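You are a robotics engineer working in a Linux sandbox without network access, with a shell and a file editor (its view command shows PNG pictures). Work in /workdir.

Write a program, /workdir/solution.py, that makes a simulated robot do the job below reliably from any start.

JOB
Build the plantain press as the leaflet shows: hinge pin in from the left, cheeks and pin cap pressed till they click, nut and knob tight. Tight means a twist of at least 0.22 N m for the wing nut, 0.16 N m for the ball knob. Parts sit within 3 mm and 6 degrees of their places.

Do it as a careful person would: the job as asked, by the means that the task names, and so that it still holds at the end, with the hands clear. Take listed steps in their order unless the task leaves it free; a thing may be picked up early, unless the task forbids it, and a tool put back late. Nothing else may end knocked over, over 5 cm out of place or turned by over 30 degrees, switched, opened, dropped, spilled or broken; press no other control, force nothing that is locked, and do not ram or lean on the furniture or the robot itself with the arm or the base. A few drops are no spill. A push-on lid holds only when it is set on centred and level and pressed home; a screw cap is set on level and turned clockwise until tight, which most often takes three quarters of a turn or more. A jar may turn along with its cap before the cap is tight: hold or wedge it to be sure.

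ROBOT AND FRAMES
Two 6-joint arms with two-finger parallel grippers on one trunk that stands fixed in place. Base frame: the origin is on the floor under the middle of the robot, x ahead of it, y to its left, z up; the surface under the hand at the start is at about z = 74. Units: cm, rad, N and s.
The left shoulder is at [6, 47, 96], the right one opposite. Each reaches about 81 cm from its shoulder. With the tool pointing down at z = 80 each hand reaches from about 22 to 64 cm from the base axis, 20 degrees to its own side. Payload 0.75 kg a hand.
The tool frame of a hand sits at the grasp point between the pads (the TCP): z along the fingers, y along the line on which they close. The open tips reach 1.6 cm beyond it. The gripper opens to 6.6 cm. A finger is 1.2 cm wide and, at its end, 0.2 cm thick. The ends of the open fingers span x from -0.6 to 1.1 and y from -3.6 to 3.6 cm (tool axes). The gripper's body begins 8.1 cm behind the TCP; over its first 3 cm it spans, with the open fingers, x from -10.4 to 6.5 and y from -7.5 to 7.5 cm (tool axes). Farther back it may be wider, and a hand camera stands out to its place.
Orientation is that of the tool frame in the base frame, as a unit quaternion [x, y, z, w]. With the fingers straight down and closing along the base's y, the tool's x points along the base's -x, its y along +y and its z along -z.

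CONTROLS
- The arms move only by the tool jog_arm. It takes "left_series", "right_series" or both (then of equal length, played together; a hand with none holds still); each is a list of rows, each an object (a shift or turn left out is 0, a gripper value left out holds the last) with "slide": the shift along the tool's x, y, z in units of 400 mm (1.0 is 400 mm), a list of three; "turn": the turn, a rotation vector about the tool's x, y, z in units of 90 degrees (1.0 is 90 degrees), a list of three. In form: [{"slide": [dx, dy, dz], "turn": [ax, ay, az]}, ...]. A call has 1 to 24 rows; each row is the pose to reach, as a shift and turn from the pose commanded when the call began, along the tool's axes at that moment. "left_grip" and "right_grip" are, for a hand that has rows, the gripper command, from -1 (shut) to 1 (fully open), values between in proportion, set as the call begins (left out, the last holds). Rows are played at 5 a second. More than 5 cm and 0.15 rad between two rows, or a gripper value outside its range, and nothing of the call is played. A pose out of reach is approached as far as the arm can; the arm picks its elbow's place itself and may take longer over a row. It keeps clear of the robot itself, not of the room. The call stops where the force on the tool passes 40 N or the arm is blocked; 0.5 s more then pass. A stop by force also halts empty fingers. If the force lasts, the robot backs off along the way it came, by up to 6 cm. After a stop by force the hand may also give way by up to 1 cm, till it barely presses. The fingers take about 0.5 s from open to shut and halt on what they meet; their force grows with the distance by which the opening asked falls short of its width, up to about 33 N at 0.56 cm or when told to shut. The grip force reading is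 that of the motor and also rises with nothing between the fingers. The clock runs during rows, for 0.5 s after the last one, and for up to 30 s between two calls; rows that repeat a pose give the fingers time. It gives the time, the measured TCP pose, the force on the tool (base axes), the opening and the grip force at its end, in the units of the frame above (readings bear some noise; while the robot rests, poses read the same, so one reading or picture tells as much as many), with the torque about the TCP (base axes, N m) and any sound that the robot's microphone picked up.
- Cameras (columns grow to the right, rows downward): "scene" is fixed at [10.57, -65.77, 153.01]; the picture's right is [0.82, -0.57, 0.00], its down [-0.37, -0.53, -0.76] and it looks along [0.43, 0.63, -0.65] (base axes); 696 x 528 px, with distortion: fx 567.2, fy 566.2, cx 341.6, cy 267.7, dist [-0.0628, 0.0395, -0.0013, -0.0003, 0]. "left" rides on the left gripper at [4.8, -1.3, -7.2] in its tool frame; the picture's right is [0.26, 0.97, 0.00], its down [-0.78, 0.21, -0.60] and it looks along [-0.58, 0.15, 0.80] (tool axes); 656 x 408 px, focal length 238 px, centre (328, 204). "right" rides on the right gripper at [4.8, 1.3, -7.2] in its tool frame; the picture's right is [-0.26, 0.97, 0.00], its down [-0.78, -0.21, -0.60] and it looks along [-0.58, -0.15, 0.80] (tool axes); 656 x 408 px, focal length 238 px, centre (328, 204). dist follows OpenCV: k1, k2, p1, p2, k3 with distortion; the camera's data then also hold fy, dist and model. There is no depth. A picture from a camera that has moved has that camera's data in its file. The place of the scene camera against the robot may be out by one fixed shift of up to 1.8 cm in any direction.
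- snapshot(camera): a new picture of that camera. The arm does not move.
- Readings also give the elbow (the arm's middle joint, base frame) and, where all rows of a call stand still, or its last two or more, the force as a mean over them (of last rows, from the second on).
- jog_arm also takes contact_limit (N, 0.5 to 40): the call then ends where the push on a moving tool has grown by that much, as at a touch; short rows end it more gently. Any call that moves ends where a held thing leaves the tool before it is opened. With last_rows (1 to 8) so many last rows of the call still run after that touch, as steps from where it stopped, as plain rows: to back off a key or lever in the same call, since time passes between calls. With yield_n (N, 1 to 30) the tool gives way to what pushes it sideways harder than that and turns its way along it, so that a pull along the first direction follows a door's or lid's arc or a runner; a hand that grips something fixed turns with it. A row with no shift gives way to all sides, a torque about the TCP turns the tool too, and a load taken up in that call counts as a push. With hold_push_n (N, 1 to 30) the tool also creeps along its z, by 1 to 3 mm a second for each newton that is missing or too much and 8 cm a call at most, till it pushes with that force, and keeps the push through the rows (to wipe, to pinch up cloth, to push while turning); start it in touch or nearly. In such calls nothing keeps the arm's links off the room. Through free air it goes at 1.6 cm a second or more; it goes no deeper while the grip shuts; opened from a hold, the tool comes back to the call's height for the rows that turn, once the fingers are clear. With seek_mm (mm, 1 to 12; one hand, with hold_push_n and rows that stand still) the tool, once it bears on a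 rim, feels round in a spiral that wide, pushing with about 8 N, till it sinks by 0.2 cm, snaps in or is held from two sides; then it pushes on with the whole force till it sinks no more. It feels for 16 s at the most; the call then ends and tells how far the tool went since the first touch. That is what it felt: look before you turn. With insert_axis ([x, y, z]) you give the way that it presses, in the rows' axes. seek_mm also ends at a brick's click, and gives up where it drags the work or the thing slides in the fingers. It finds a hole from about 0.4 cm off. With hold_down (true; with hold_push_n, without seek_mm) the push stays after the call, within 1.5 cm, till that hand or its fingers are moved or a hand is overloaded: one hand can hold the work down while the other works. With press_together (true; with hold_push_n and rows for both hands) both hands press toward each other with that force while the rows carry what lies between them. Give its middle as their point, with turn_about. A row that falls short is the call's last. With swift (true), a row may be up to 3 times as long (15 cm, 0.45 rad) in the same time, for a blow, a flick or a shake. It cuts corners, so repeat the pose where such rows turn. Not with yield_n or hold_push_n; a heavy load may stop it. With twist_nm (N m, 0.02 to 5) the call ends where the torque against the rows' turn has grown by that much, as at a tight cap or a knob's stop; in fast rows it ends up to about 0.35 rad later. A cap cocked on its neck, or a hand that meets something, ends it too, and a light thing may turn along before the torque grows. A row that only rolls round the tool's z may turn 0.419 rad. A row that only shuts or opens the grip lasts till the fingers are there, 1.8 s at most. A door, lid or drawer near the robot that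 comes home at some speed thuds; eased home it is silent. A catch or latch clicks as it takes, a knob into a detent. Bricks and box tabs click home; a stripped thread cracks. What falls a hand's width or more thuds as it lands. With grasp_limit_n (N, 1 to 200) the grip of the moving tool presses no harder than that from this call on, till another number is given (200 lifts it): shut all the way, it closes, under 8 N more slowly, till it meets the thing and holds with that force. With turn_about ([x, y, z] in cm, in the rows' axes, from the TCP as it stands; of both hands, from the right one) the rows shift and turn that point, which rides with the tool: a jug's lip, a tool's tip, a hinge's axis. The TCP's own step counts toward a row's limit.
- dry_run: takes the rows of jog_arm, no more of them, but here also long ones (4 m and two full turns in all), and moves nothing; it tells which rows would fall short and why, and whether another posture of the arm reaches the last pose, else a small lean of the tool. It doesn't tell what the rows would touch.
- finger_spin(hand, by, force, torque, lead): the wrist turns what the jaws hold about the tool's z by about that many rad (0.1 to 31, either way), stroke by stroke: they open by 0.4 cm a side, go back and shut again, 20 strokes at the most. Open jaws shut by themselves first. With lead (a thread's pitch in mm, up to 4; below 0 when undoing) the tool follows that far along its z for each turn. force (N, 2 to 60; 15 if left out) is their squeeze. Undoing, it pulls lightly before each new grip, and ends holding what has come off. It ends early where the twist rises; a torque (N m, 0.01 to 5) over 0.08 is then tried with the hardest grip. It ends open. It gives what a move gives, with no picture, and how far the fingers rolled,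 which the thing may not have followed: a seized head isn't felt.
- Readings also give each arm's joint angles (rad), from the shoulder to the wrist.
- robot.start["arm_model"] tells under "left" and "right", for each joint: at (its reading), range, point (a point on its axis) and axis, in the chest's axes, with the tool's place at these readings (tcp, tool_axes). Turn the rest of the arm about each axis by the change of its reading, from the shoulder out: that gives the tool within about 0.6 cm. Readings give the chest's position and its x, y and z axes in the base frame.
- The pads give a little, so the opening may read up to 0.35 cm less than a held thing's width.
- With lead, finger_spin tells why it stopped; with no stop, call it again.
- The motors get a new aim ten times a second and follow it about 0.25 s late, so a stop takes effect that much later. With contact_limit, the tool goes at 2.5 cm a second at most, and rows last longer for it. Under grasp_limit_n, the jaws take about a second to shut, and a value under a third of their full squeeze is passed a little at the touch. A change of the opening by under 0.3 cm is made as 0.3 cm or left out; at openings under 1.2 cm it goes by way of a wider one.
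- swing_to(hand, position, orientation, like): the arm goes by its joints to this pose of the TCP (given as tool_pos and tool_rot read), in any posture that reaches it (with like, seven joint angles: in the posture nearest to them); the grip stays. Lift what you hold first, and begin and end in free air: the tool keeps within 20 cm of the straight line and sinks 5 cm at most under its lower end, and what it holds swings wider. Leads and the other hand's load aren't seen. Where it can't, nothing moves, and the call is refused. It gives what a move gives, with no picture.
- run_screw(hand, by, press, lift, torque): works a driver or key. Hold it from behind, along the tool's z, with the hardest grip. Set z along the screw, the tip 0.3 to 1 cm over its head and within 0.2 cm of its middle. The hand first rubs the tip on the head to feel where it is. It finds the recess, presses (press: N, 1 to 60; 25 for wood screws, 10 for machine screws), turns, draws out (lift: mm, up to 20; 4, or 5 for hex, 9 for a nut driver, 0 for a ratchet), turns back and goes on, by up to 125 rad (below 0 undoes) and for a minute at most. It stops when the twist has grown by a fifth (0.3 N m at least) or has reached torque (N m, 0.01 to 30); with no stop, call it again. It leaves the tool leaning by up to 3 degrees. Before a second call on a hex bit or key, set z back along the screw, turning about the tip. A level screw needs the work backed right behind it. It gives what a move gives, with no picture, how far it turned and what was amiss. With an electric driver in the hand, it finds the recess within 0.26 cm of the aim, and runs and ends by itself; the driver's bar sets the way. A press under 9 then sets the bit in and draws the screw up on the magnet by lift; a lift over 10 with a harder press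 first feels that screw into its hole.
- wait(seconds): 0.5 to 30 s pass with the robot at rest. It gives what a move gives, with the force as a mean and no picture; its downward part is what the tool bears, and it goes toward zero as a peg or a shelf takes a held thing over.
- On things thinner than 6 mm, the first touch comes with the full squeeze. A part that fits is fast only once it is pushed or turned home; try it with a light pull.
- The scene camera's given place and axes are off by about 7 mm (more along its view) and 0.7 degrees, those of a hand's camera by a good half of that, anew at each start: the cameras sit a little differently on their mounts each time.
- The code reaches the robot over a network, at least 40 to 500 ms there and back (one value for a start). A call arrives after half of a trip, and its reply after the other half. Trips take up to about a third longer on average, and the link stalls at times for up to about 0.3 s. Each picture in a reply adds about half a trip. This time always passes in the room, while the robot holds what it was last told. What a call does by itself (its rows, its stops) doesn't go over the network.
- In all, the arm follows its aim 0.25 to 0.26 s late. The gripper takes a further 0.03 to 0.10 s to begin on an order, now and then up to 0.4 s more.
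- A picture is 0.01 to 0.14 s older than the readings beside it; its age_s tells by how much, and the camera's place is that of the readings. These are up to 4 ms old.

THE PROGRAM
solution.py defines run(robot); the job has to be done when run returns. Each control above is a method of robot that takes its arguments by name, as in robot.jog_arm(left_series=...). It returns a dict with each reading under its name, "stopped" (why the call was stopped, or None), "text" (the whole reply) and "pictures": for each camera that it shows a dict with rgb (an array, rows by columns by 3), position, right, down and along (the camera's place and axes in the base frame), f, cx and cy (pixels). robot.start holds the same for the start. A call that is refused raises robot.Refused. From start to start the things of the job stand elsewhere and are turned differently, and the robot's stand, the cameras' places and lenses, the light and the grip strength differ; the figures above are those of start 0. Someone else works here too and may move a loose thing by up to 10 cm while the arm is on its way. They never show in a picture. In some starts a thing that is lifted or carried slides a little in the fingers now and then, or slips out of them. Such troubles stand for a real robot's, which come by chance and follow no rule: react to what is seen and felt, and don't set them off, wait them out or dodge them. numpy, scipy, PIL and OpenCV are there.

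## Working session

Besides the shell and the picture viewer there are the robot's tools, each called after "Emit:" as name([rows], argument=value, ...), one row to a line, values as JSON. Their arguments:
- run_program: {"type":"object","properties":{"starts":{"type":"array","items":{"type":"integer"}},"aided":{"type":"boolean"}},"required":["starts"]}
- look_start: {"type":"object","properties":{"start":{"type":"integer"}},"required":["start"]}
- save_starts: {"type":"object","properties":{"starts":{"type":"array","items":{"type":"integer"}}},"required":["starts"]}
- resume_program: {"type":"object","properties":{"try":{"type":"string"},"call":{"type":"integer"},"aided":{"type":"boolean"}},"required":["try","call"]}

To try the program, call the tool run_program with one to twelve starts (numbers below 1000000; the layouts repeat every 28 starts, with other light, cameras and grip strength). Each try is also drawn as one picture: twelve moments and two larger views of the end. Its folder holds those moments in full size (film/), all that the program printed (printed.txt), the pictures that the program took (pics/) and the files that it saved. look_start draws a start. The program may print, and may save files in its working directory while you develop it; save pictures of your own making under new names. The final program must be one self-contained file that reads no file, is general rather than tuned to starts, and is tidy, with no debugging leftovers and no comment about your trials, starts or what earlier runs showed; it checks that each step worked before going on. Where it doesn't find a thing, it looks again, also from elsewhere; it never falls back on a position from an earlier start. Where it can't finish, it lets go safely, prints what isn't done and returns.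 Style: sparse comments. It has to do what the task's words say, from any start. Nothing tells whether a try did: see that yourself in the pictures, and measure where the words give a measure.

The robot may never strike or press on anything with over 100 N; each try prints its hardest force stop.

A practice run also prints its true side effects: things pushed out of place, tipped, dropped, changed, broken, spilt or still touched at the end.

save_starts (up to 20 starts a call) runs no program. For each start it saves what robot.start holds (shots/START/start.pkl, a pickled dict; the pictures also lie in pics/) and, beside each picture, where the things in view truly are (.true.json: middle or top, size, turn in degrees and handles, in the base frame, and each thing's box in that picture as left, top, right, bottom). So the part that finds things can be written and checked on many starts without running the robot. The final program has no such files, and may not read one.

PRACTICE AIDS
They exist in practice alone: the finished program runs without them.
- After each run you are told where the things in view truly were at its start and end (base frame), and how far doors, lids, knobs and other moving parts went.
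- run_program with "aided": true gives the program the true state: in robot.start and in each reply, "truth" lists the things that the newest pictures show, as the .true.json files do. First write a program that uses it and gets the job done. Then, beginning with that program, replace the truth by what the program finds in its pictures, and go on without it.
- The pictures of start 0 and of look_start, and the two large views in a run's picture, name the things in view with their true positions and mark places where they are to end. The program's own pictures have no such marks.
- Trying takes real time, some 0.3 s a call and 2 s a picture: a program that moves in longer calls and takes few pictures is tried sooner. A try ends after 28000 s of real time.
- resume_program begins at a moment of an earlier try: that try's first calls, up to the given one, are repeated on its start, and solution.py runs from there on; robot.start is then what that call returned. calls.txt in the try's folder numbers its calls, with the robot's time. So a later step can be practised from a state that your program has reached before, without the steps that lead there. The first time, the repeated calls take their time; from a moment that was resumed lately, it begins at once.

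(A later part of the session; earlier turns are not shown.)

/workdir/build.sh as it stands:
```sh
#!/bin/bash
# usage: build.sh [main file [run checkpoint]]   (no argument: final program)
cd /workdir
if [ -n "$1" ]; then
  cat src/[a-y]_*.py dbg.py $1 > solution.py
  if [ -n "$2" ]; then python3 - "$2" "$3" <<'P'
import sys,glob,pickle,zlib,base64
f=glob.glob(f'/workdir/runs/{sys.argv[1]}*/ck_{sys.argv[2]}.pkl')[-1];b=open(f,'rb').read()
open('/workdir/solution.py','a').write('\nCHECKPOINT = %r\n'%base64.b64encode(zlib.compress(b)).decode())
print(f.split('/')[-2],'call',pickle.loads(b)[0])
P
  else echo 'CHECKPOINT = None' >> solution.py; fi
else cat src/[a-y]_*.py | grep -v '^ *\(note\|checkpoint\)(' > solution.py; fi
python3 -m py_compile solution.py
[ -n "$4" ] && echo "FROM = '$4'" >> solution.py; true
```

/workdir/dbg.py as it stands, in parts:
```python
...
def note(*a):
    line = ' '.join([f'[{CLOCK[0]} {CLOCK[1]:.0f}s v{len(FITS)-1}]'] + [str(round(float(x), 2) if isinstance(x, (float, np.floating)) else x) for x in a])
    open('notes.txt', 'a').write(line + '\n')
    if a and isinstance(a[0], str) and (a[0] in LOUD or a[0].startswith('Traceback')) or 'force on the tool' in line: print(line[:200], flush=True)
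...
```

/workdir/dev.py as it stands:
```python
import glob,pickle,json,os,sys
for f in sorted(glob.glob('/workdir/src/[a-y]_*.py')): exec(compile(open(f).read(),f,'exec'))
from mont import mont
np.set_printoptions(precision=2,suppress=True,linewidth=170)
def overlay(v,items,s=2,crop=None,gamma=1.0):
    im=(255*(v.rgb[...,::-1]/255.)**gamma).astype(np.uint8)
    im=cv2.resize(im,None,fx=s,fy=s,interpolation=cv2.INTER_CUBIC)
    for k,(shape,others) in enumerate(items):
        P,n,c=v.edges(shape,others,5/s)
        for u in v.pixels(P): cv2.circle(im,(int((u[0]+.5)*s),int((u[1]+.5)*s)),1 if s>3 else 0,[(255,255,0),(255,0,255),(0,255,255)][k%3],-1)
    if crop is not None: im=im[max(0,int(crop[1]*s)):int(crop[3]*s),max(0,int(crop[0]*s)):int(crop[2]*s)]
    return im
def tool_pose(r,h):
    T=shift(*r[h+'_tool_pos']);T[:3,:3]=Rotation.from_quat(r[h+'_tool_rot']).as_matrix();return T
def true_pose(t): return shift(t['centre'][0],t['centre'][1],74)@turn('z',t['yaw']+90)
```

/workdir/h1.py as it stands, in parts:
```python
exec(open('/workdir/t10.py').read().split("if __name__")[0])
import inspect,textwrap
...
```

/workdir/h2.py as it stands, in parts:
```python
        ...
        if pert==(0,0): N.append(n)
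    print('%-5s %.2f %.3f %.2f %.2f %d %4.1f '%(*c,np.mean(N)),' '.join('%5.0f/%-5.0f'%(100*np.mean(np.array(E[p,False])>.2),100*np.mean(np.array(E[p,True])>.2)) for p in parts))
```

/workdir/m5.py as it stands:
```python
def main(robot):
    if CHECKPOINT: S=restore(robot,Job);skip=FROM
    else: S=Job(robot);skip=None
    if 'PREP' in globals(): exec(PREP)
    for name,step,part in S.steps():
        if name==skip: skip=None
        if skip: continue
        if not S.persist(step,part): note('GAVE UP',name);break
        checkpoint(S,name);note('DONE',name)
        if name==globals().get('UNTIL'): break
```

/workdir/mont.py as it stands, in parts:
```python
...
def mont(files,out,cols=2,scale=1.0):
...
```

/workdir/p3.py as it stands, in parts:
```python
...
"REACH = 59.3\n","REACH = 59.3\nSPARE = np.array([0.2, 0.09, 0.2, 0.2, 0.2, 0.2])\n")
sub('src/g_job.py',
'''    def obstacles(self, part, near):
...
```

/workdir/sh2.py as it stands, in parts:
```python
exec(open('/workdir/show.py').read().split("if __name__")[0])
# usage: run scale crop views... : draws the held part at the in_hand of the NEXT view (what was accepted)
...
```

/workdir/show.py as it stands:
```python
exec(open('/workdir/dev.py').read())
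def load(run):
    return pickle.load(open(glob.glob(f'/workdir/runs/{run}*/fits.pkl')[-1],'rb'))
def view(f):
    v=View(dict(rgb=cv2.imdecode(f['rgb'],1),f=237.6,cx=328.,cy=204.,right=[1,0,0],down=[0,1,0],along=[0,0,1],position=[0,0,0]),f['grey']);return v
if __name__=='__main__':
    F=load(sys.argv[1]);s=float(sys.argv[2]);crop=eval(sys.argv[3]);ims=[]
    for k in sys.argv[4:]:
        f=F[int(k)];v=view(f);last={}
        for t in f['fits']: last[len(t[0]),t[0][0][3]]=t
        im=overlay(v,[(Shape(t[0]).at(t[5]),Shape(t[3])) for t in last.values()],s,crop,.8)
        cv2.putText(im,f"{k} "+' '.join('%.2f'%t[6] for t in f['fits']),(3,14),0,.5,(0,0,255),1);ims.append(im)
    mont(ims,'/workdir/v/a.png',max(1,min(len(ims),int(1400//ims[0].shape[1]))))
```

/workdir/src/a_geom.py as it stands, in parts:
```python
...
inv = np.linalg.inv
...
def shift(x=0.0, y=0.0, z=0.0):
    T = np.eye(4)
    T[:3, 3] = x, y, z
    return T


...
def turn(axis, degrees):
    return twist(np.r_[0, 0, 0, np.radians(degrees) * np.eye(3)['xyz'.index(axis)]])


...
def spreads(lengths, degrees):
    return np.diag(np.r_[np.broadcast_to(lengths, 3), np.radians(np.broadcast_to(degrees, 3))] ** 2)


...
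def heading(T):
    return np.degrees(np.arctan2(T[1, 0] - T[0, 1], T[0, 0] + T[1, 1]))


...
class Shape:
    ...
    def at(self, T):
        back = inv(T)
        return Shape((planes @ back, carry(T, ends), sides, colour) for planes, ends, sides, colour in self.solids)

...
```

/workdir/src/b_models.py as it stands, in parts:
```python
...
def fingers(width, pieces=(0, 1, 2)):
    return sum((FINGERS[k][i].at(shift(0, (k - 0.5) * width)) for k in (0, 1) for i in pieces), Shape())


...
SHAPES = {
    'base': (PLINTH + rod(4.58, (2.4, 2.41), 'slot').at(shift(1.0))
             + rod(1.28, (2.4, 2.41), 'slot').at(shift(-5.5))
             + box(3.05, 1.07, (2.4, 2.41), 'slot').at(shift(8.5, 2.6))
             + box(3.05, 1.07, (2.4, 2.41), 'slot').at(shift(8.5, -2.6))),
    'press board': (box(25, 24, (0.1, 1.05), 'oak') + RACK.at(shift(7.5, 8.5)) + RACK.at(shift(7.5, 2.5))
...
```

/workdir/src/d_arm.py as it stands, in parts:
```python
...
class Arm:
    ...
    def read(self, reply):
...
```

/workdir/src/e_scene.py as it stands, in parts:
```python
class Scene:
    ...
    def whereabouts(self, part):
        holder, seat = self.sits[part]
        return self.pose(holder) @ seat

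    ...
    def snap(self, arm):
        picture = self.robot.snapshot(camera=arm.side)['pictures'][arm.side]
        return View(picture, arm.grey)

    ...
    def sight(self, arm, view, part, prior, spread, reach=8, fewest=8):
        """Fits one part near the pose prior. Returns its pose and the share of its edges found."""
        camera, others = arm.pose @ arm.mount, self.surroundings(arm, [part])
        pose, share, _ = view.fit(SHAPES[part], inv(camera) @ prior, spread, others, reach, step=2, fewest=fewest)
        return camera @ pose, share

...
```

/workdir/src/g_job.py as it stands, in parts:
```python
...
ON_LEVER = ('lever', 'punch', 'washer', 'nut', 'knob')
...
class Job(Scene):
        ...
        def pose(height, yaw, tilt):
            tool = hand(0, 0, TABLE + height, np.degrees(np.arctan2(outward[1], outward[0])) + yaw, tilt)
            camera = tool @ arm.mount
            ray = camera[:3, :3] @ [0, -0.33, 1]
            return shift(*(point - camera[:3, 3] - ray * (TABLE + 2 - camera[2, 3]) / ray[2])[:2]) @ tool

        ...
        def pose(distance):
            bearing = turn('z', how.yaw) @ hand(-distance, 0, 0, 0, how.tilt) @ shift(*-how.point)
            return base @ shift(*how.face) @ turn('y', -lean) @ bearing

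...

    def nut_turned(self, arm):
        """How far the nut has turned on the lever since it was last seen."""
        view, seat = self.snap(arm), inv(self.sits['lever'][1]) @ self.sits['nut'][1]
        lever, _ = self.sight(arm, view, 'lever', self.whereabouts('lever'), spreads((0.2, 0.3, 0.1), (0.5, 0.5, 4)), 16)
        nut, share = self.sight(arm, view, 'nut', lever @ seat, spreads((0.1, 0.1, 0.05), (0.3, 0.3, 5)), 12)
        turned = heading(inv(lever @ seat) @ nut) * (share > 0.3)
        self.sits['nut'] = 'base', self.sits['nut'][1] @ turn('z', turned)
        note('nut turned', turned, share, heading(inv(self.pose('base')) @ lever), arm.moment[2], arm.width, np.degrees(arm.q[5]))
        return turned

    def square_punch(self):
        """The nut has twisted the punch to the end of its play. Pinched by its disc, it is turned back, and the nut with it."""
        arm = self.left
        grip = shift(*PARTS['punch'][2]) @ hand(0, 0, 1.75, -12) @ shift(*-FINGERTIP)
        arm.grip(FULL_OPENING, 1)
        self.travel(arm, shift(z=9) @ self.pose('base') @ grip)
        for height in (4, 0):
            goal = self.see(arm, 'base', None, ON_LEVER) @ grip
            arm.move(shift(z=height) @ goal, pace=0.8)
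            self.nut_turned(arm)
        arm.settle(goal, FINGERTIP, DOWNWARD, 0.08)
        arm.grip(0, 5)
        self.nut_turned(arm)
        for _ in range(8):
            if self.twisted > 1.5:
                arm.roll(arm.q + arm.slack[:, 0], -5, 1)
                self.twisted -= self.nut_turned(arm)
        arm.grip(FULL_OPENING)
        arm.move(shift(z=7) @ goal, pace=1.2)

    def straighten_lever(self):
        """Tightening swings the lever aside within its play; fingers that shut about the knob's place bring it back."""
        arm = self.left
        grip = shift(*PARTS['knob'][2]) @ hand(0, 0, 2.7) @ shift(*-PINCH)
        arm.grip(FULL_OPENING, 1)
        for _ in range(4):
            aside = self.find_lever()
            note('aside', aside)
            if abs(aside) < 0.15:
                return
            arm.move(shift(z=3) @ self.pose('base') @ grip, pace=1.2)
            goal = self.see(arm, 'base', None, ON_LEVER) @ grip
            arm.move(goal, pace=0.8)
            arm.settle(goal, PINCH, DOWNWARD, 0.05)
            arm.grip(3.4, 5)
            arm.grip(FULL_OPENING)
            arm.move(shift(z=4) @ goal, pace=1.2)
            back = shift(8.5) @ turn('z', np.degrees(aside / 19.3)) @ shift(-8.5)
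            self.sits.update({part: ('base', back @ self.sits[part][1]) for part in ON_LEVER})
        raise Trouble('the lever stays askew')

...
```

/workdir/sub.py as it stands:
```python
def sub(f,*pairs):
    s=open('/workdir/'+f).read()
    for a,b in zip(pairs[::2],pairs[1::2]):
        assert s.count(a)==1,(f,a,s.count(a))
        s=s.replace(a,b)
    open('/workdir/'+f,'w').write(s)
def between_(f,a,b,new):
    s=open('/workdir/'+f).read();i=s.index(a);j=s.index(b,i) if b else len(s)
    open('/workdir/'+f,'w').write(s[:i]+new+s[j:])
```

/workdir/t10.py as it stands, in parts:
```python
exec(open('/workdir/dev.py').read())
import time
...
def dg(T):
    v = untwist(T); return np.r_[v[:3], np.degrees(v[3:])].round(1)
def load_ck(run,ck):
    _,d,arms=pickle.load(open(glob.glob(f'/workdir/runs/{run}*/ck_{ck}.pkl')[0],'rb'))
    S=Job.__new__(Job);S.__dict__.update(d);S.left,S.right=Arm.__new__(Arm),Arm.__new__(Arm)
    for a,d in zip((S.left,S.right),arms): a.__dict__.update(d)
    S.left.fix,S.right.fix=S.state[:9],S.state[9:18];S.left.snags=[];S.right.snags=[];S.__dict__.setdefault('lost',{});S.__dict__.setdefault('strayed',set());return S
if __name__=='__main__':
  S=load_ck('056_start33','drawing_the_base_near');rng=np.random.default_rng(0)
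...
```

Emit:
resume_program(try="063_start56", call=493)

```text
start 56: the program ran to its end; ended at 1239 s after 143 calls; force stops 0; side effects: none; picture: runs/070_start56/film.png
truly, at the start (base frame, cm): press base middle [58.1, 11.1, 75.2], turned -87.0 degrees; lever stop middle [44.3, 41.8, 77.7], turned -89.0 degrees; cup mould middle [60.1, 30.2, 76.6], turned -89.0 degrees; punch middle [45.6, 29.9, 78.8], turned -89.0 degrees; press lever middle [48.5, -17.2, 78.1], turned -92.0 degrees; hinge pin middle [51.8, 38.9, 76.8], turned 1.0 degrees; thick washer middle [41.1, -8.4, 76.3], turned -92.0 degrees; hinge cheek middle [59.8, 44.7, 79.4], turned -89.0 degrees; hinge cheek middle [59.9, 38.7, 79.4], turned -89.0 degrees; pin cap middle [41.3, -1.9, 76.2], turned -2.0 degrees; wing nut middle [49.3, -3.7, 76.3], turned -92.0 degrees; ball knob middle [56.7, -5.4, 77.7], turned -92.0 degrees; lever board middle [49.1, -9.7, 75.4], turned -92.0 degrees; press board middle [52.5, 36.0, 75.4], turned -89.0 degrees
truly, at the end (base frame, cm): press base middle [34.8, 10.2, 75.2], turned -90.0 degrees; lever stop middle [29.3, 10.1, 77.5], turned -150.0 degrees; cup mould middle [35.8, 10.1, 77.1], turned -109.0 degrees; punch middle [35.9, 10.1, 80.6], turned 177.0 degrees; press lever middle [33.8, 10.1, 81.8], turned -89.0 degrees; hinge pin middle [43.3, 10.4, 80.9], turned -179.0 degrees; thick washer middle [35.9, 10.1, 82.3], turned -69.0 degrees; hinge cheek middle [43.3, 12.9, 79.0], turned -89.0 degrees; hinge cheek middle [43.3, 7.7, 79.0], turned -89.0 degrees; pin cap middle [43.4, 6.0, 80.9], turned 1.0 degrees; wing nut middle [35.9, 10.1, 83.6], turned 180.0 degrees; ball knob middle [24.1, 10.0, 84.6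], turned -46.0 degrees; press board middle [52.3, 36.0, 75.4], turned -89.0 degrees; lever board middle [49.1, -9.6, 75.4], turned -92.0 degrees
```

```bash
cd /workdir; sed -n '/DONE knob/,$p' runs/070_start56/notes.txt | cut -c1-200
```

```text
[602 1184s v12] DONE knob
[605 1189s v13] look base 0.93
[607 1193s v14] nut turned 2.59 0.82 -0.84 -0.01 6.6 40.43
[608 1193s v15] look base 0.92
[610 1197s v16] nut turned -0.59 0.63 -0.88 0.01 6.6 40.37
[612 1199s v17] nut turned -0.01 0.57 -0.37 0.0 4.29 40.35
[614 1201s v18] nut turned 0.14 0.52 2.2 -0.58 4.29 43.73
[616 1203s v19] nut turned 0.7 0.49 2.51 -0.65 4.32 47.07
[618 1205s v20] nut turned 0.77 0.4 2.55 -0.57 4.32 50.48
[620 1207s v21] nut turned 6.34 0.41 -3.13 -0.5 4.32 54.16
[625 1217s v22] look base 0.9
[625 1217s v22] find lever 0.85 [ 0.01 -0.29 -0.04  0.09 -0.01  2.64]
[625 1217s v22] aside -0.84
[627 1220s v23] look base 0.94
[634 1232s v24] look base 0.91
[634 1232s v24] find lever 0.92 [ 0.03 -0.07 -0.04  0.09 -0.01  0.04]
[634 1232s v24] aside -0.08
[634 1232s v24] checkpoint truing up
[634 1232s v24] DONE truing up
[636 1239s v24] checkpoint clearing the hands
[636 1239s v24] DONE clearing the hands
```

```bash
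cd /workdir && cat > r1.py <<'E'
exec(open('/workdir/t10.py').read().split("if __name__")[0])
exec(open('/workdir/show.py').read().split("if __name__")[0].replace("exec(open('/workdir/dev.py').read())",""))
F=load('070');ims=[]
for reach in (16,24,32):
  for track in (0,1):
    S=load_ck('070_start56','knob');arm=S.left;print(reach,track)
    for k in range(14,22):
        f=F[k];v=view(f);arm.q,arm.width=f['q'],f['width'];S.state[:]=f['state']
        cam=arm.pose@arm.mount;seat=inv(S.sits['lever'][1])@S.sits['nut'][1]
        lever,s1=S.sight(arm,v,'lever',S.whereabouts('lever'),spreads((0.2,0.3,0.1),(0.5,0.5,4)),reach)
        if track:
            move=inv(S.pose('base'))@lever@inv(S.sits['lever'][1])
            for p in ON_LEVER: S.sits[p]='base',move@S.sits[p][1]
        nut,s2=S.sight(arm,v,'nut',lever@seat,spreads((0.1,0.1,0.05),(0.3,0.3,5)),12)
        S.sits['nut']='base',S.sits['nut'][1]@turn('z',heading(inv(lever@seat)@nut))
        print('  ',k,'%.2f %.2f'%(s1,s2),dg(inv(S.pose('base'))@lever),dg(inv(lever)@nut))
        fing=fingers(f['width']).at(inv(f['mount']))
        if reach==24 and track and k>17: ims.append(overlay(v,[(SHAPES['nut'].at(inv(cam)@nut),fing),(SHAPES['lever'].at(inv(cam)@lever),fing+SHAPES['nut'].at(inv(cam)@nut))],3,(250,150,480,380),.8))
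mont(ims,'/workdir/v/a.png',2)
E
python3 r1.py; sed -n '/def fit/,/def candidates/p' src/c_vision.py
```

```text
16 0
   14 0.96 0.82 [ 1.1  0.1  5.8  0.  -0.1 -0.8] [-0.   0.   2.7 -0.1  0.1 87.3]
   15 0.95 0.83 [ 1.1  0.1  5.8  0.  -0.1 -0.8] [-0.   0.   2.7 -0.1  0.1 87.1]
   16 0.96 0.64 [ 1.1  0.   5.9 -0.1 -0.1 -0.9] [-0.   0.   2.7 -0.2  0.  86.7]
   17 0.94 0.57 [ 1.2 -0.   5.9 -0.1 -0.1 -0.4] [-0.1  0.   2.8 -0.4  0.1 86.7]
   18 0.96 0.55 [ 1.2 -0.3  5.8 -0.  -0.1  2.2] [-0.1  0.   2.7 -0.2  0.  86.8]
   19 0.96 0.48 [ 1.1 -0.4  5.9  0.  -0.2  2.5] [-0.1  0.   2.7 -0.2  0.1 87.5]
   20 0.96 0.40 [ 1.1 -0.4  5.9  0.1 -0.1  2.5] [-0.1  0.   2.8 -0.2 -0.  88.3]
   21 0.16 0.44 [ 1.1 -0.   5.9 -0.2 -0.1 -3.1] [-0.  -0.4  2.7 -0.2 -0.1 94.7]
16 1
   14 0.96 0.75 [ 1.1  0.1  5.8  0.  -0.1 -0.8] [-0.   0.   2.7 -0.1  0.1 87.3]
   15 0.95 0.75 [ 1.1  0.1  5.8  0.  -0.1 -0.8] [-0.   0.   2.7 -0.1  0.1 87.2]
   16 0.95 0.61 [ 1.1  0.   5.9 -0.1 -0.1 -0.9] [-0.1  0.   2.7 -0.2  0.  86.7]
   17 0.94 0.56 [ 1.2 -0.   5.9 -0.2 -0.  -0.4] [-0.1  0.   2.8 -0.4  0.  86.6]
   18 0.96 0.55 [ 1.2 -0.3  5.8 -0.3 -0.   2.2] [-0.1  0.   2.8 -0.2  0.1 86.8]
   19 0.96 0.61 [ 1.2 -0.4  5.9 -0.2 -0.1  2.5] [-0.1  0.   2.8 -0.3  0.1 87.5]
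   20 0.98 0.51 [ 1.2 -0.4  5.9 -0.1 -0.1  2.5] [-0.1  0.   2.8 -0.3  0.  88.3]
   21 0.97 0.59 [ 1.1 -0.4  5.9 -0.  -0.1  2.6] [-0.1 -0.   2.8 -0.2  0.  89. ]
24 0
   14 0.97 0.82 [ 1.1  0.1  5.8  0.  -0.1 -0.8] [-0.   0.   2.7 -0.1  0.1 87.3]
   15 0.96 0.82 [ 1.1  0.1  5.8  0.  -0.1 -0.8] [-0.   0.   2.7 -0.1  0.1 87.1]
   16 0.96 0.63 [ 1.1  0.   5.9 -0.1 -0.1 -0.9] [-0.   0.   2.7 -0.2  0.  86.7]
   17 0.94 0.56 [ 1.2 -0.   5.9 -0.1 -0.1 -0.4] [-0.1  0.   2.8 -0.3  0.1 86.7]
   18 0.96 0.55 [ 1.2 -0.3  5.8 -0.  -0.1  2.2] [-0.1  0.   2.7 -0.2  0.  86.8]
   19 0.96 0.48 [ 1.1 -0.4  5.9  0.  -0.2  2.5] [-0.1  0.   2.7 -0.2  0.1 87.5]
   20 0.96 0.40 [ 1.1 -0.4  5.9  0.1 -0.1  2.5] [-0.1  0.   2.8 -0.2 -0.  88.3]
   21 0.95 0.41 [ 1.1 -0.4  5.9  0.1 -0.2  2.5] [-0.1  0.   2.8 -0.2 -0.  89. ]
24 1
   14 0.97 0.74 [ 1.1  0.1  5.8  0.  -0.1 -0.8] [-0.   0.   2.7 -0.1  0.1 87.3]
   15 0.96 0.75 [ 1.1  0.1  5.8  0.  -0.1 -0.8] [-0.   0.   2.7 -0.1  0.1 87.1]
   16 0.95 0.61 [ 1.1  0.   5.9 -0.1 -0.1 -0.9] [-0.1  0.   2.7 -0.2  0.  86.7]
   17 0.94 0.56 [ 1.2 -0.   5.9 -0.2 -0.  -0.4] [-0.1  0.   2.8 -0.3  0.  86.6]
   18 0.96 0.56 [ 1.2 -0.3  5.8 -0.3 -0.   2.2] [-0.1  0.   2.7 -0.2  0.1 86.8]
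   19 0.96 0.59 [ 1.2 -0.4  5.9 -0.2 -0.1  2.5] [-0.1  0.   2.8 -0.3  0.1 87.5]
   20 0.98 0.51 [ 1.2 -0.4  5.9 -0.1 -0.1  2.5] [-0.1  0.   2.8 -0.3  0.  88.3]
   21 0.97 0.60 [ 1.1 -0.4  5.9 -0.  -0.1  2.6] [-0.1 -0.   2.8 -0.3  0.  89. ]
32 0
   14 0.97 0.82 [ 1.1  0.1  5.8  0.  -0.1 -0.8] [-0.   0.   2.7 -0.1  0.1 87.3]
   15 0.95 0.85 [ 1.1  0.1  5.8  0.  -0.1 -0.8] [-0.   0.   2.7 -0.1  0.1 87.1]
   16 0.95 0.63 [ 1.1  0.   5.9 -0.1 -0.1 -0.9] [-0.   0.   2.7 -0.2  0.  86.7]
   17 0.94 0.58 [ 1.2 -0.   5.9 -0.1 -0.1 -0.4] [-0.1  0.   2.8 -0.4  0.1 86.7]
   18 0.96 0.55 [ 1.2 -0.3  5.8 -0.  -0.1  2.2] [-0.1  0.   2.7 -0.1  0.  86.8]
   19 0.96 0.49 [ 1.1 -0.4  5.9  0.  -0.2  2.5] [-0.1  0.   2.7 -0.2  0.1 87.5]
   20 0.96 0.39 [ 1.1 -0.4  5.9  0.1 -0.1  2.5] [-0.1  0.   2.8 -0.2 -0.  88.3]
   21 0.94 0.41 [ 1.1 -0.4  5.9  0.1 -0.2  2.5] [-0.1  0.   2.8 -0.2 -0.  89.1]
32 1
   14 0.97 0.74 [ 1.1  0.1  5.8  0.  -0.1 -0.8] [-0.   0.   2.7 -0.1  0.1 87.3]
   15 0.95 0.75 [ 1.1  0.1  5.8  0.  -0.1 -0.8] [-0.   0.   2.7 -0.1  0.1 87.1]
   16 0.96 0.60 [ 1.1  0.   5.9 -0.1 -0.1 -0.9] [-0.1  0.   2.7 -0.2  0.  86.7]
   17 0.94 0.57 [ 1.2 -0.   5.9 -0.2 -0.  -0.4] [-0.1  0.   2.8 -0.4  0.  86.6]
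   18 0.96 0.54 [ 1.2 -0.3  5.8 -0.3 -0.   2.2] [-0.1  0.   2.8 -0.2  0.1 86.8]
   19 0.96 0.60 [ 1.2 -0.4  5.9 -0.2 -0.1  2.5] [-0.1  0.   2.8 -0.3  0.1 87.5]
   20 0.98 0.52 [ 1.2 -0.4  5.9 -0.1 -0.1  2.5] [-0.1  0.   2.8 -0.3  0.  88.3]
   21 0.97 0.56 [ 1.1 -0.4  5.9 -0.1 -0.1  2.6] [-0.1 -0.   2.8 -0.3  0.  88.9]
    def fit(self, shape, prior, spread, others, reach, start=None, step=4, fewest=8):
        """Moves the shape's pose until its edges match. spread is the covariance of the prior, in the shape's
        own axes. Returns the pose, the share of the edges that were found and the covariance."""
        pose, weight = prior if start is None else start, inv(spread)
        for wide, narrow in ((reach, max(reach / 5, 1.5)), (max(reach / 3, 3), 1.2), (2.5, 0.7)):
            points, normal, colour = self.edges(shape.at(pose), others, step)
            if len(points) < 8:
                return prior, 0.0, spread
            place, score = self.profile(self.pixels(points), normal, colour, int(1.3 * wide) + 1)
            pull = self.f / points[:, 2:] * np.c_[normal, -(normal * points[:, :2]).sum(1) / points[:, 2]]
            pull = pull @ pose[:3, :3]
            jacobian = np.c_[pull, np.cross(carry(inv(pose), points), pull)]
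            offset, move = untwist(inv(prior) @ pose), np.zeros(6)
            for sigma in np.geomspace(wide / 1.5, narrow, 10):
                w = score * np.exp(-0.5 * ((place - (jacobian @ move)[:, None]) / sigma) ** 2)
                total = w.sum(1) + 1e-9
                trust = total / (total + 0.15) / max(0.5 * sigma, 1.0) ** 2 * step / 8
                info = jacobian.T @ (jacobian * trust[:, None]) + weight
                move = np.linalg.solve(info, jacobian.T @ (trust * (w * place).sum(1) / total) - weight @ offset)
            pose = pose @ twist(move)
        plain = colour[0] != colour[1]
        return pose, (total[plain] > 0.1).sum() / max(plain.sum(), fewest), inv(info)

    def candidates(self, camera, shape, others, yaws, count):
```

View /workdir/v/a.png

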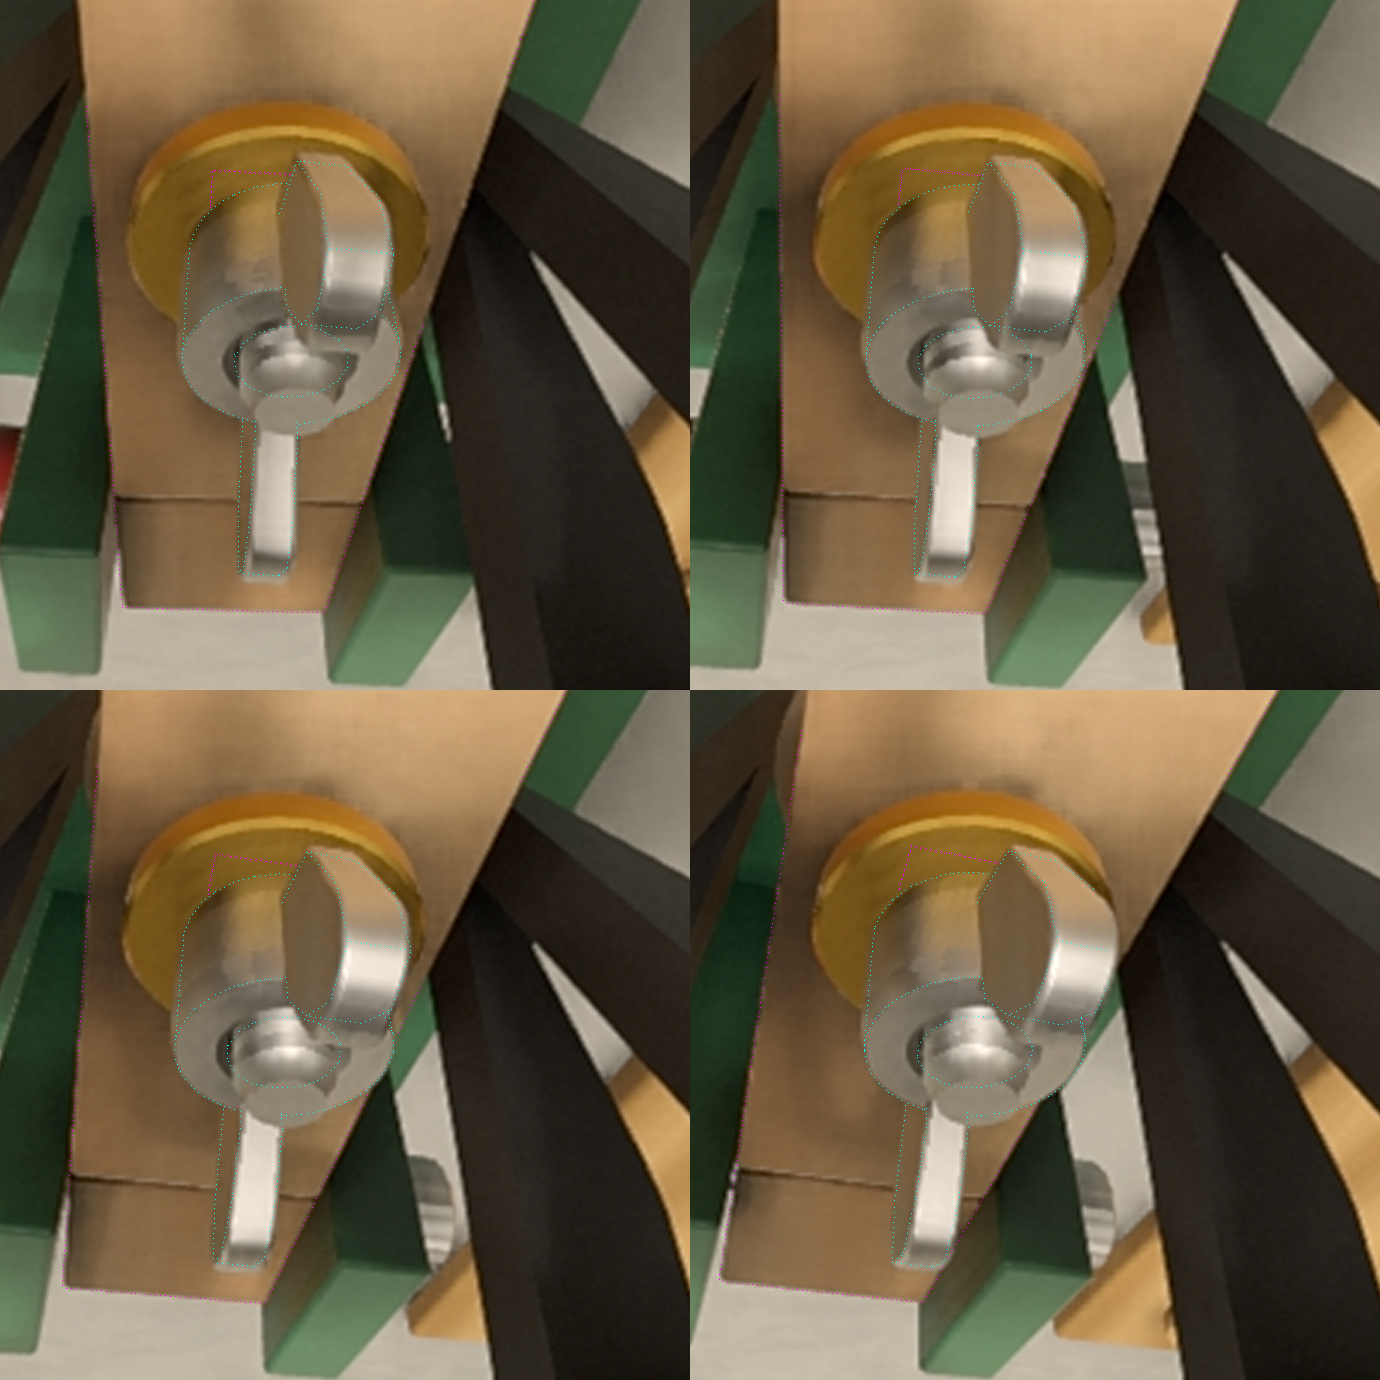

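```bash
cd /workdir && python3 - <<'E'
from sub import *
between_('src/g_job.py',"    def nut_turned","    def square_punch",
'''    def swing(self, degrees):
        """Notes that the lever has turned within the hinge's play, with all that sits on it."""
        about = shift(8.5) @ turn('z', degrees) @ shift(-8.5)
        self.sits.update({part: ('base', about @ self.sits[part][1]) for part in ON_LEVER})

    def nut_turned(self, arm):
        """How far the nut has turned on the lever since it was last seen."""
        view, before = self.snap(arm), self.whereabouts('lever')
        lever, share = self.sight(arm, view, 'lever', before, spreads((0.2, 0.3, 0.1), (0.5, 0.5, 4)), 28)
        if share < 0.6:
            return 0
        seat = lever @ inv(before) @ self.whereabouts('nut')
        self.swing(heading(inv(before) @ lever))
        nut, share = self.sight(arm, view, 'nut', seat, spreads((0.1, 0.1, 0.05), (0.3, 0.3, 5)), 12)
        turned = heading(inv(seat) @ nut) * (share > 0.25)
        self.sits['nut'] = 'base', self.sits['nut'][1] @ turn('z', turned)
        note('nut turned', turned, share, heading(self.sits['lever'][1]), arm.moment[2], arm.width, np.degrees(arm.q[5]))
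        return turned

''')
sub('src/g_job.py',"""            back = shift(8.5) @ turn('z', np.degrees(aside / 19.3)) @ shift(-8.5)
            self.sits.update({part: ('base', back @ self.sits[part][1]) for part in ON_LEVER})
""","""            self.swing(np.degrees(aside / 19.3))
""")
E
./build.sh m5.py
```

```text
(no output)
```

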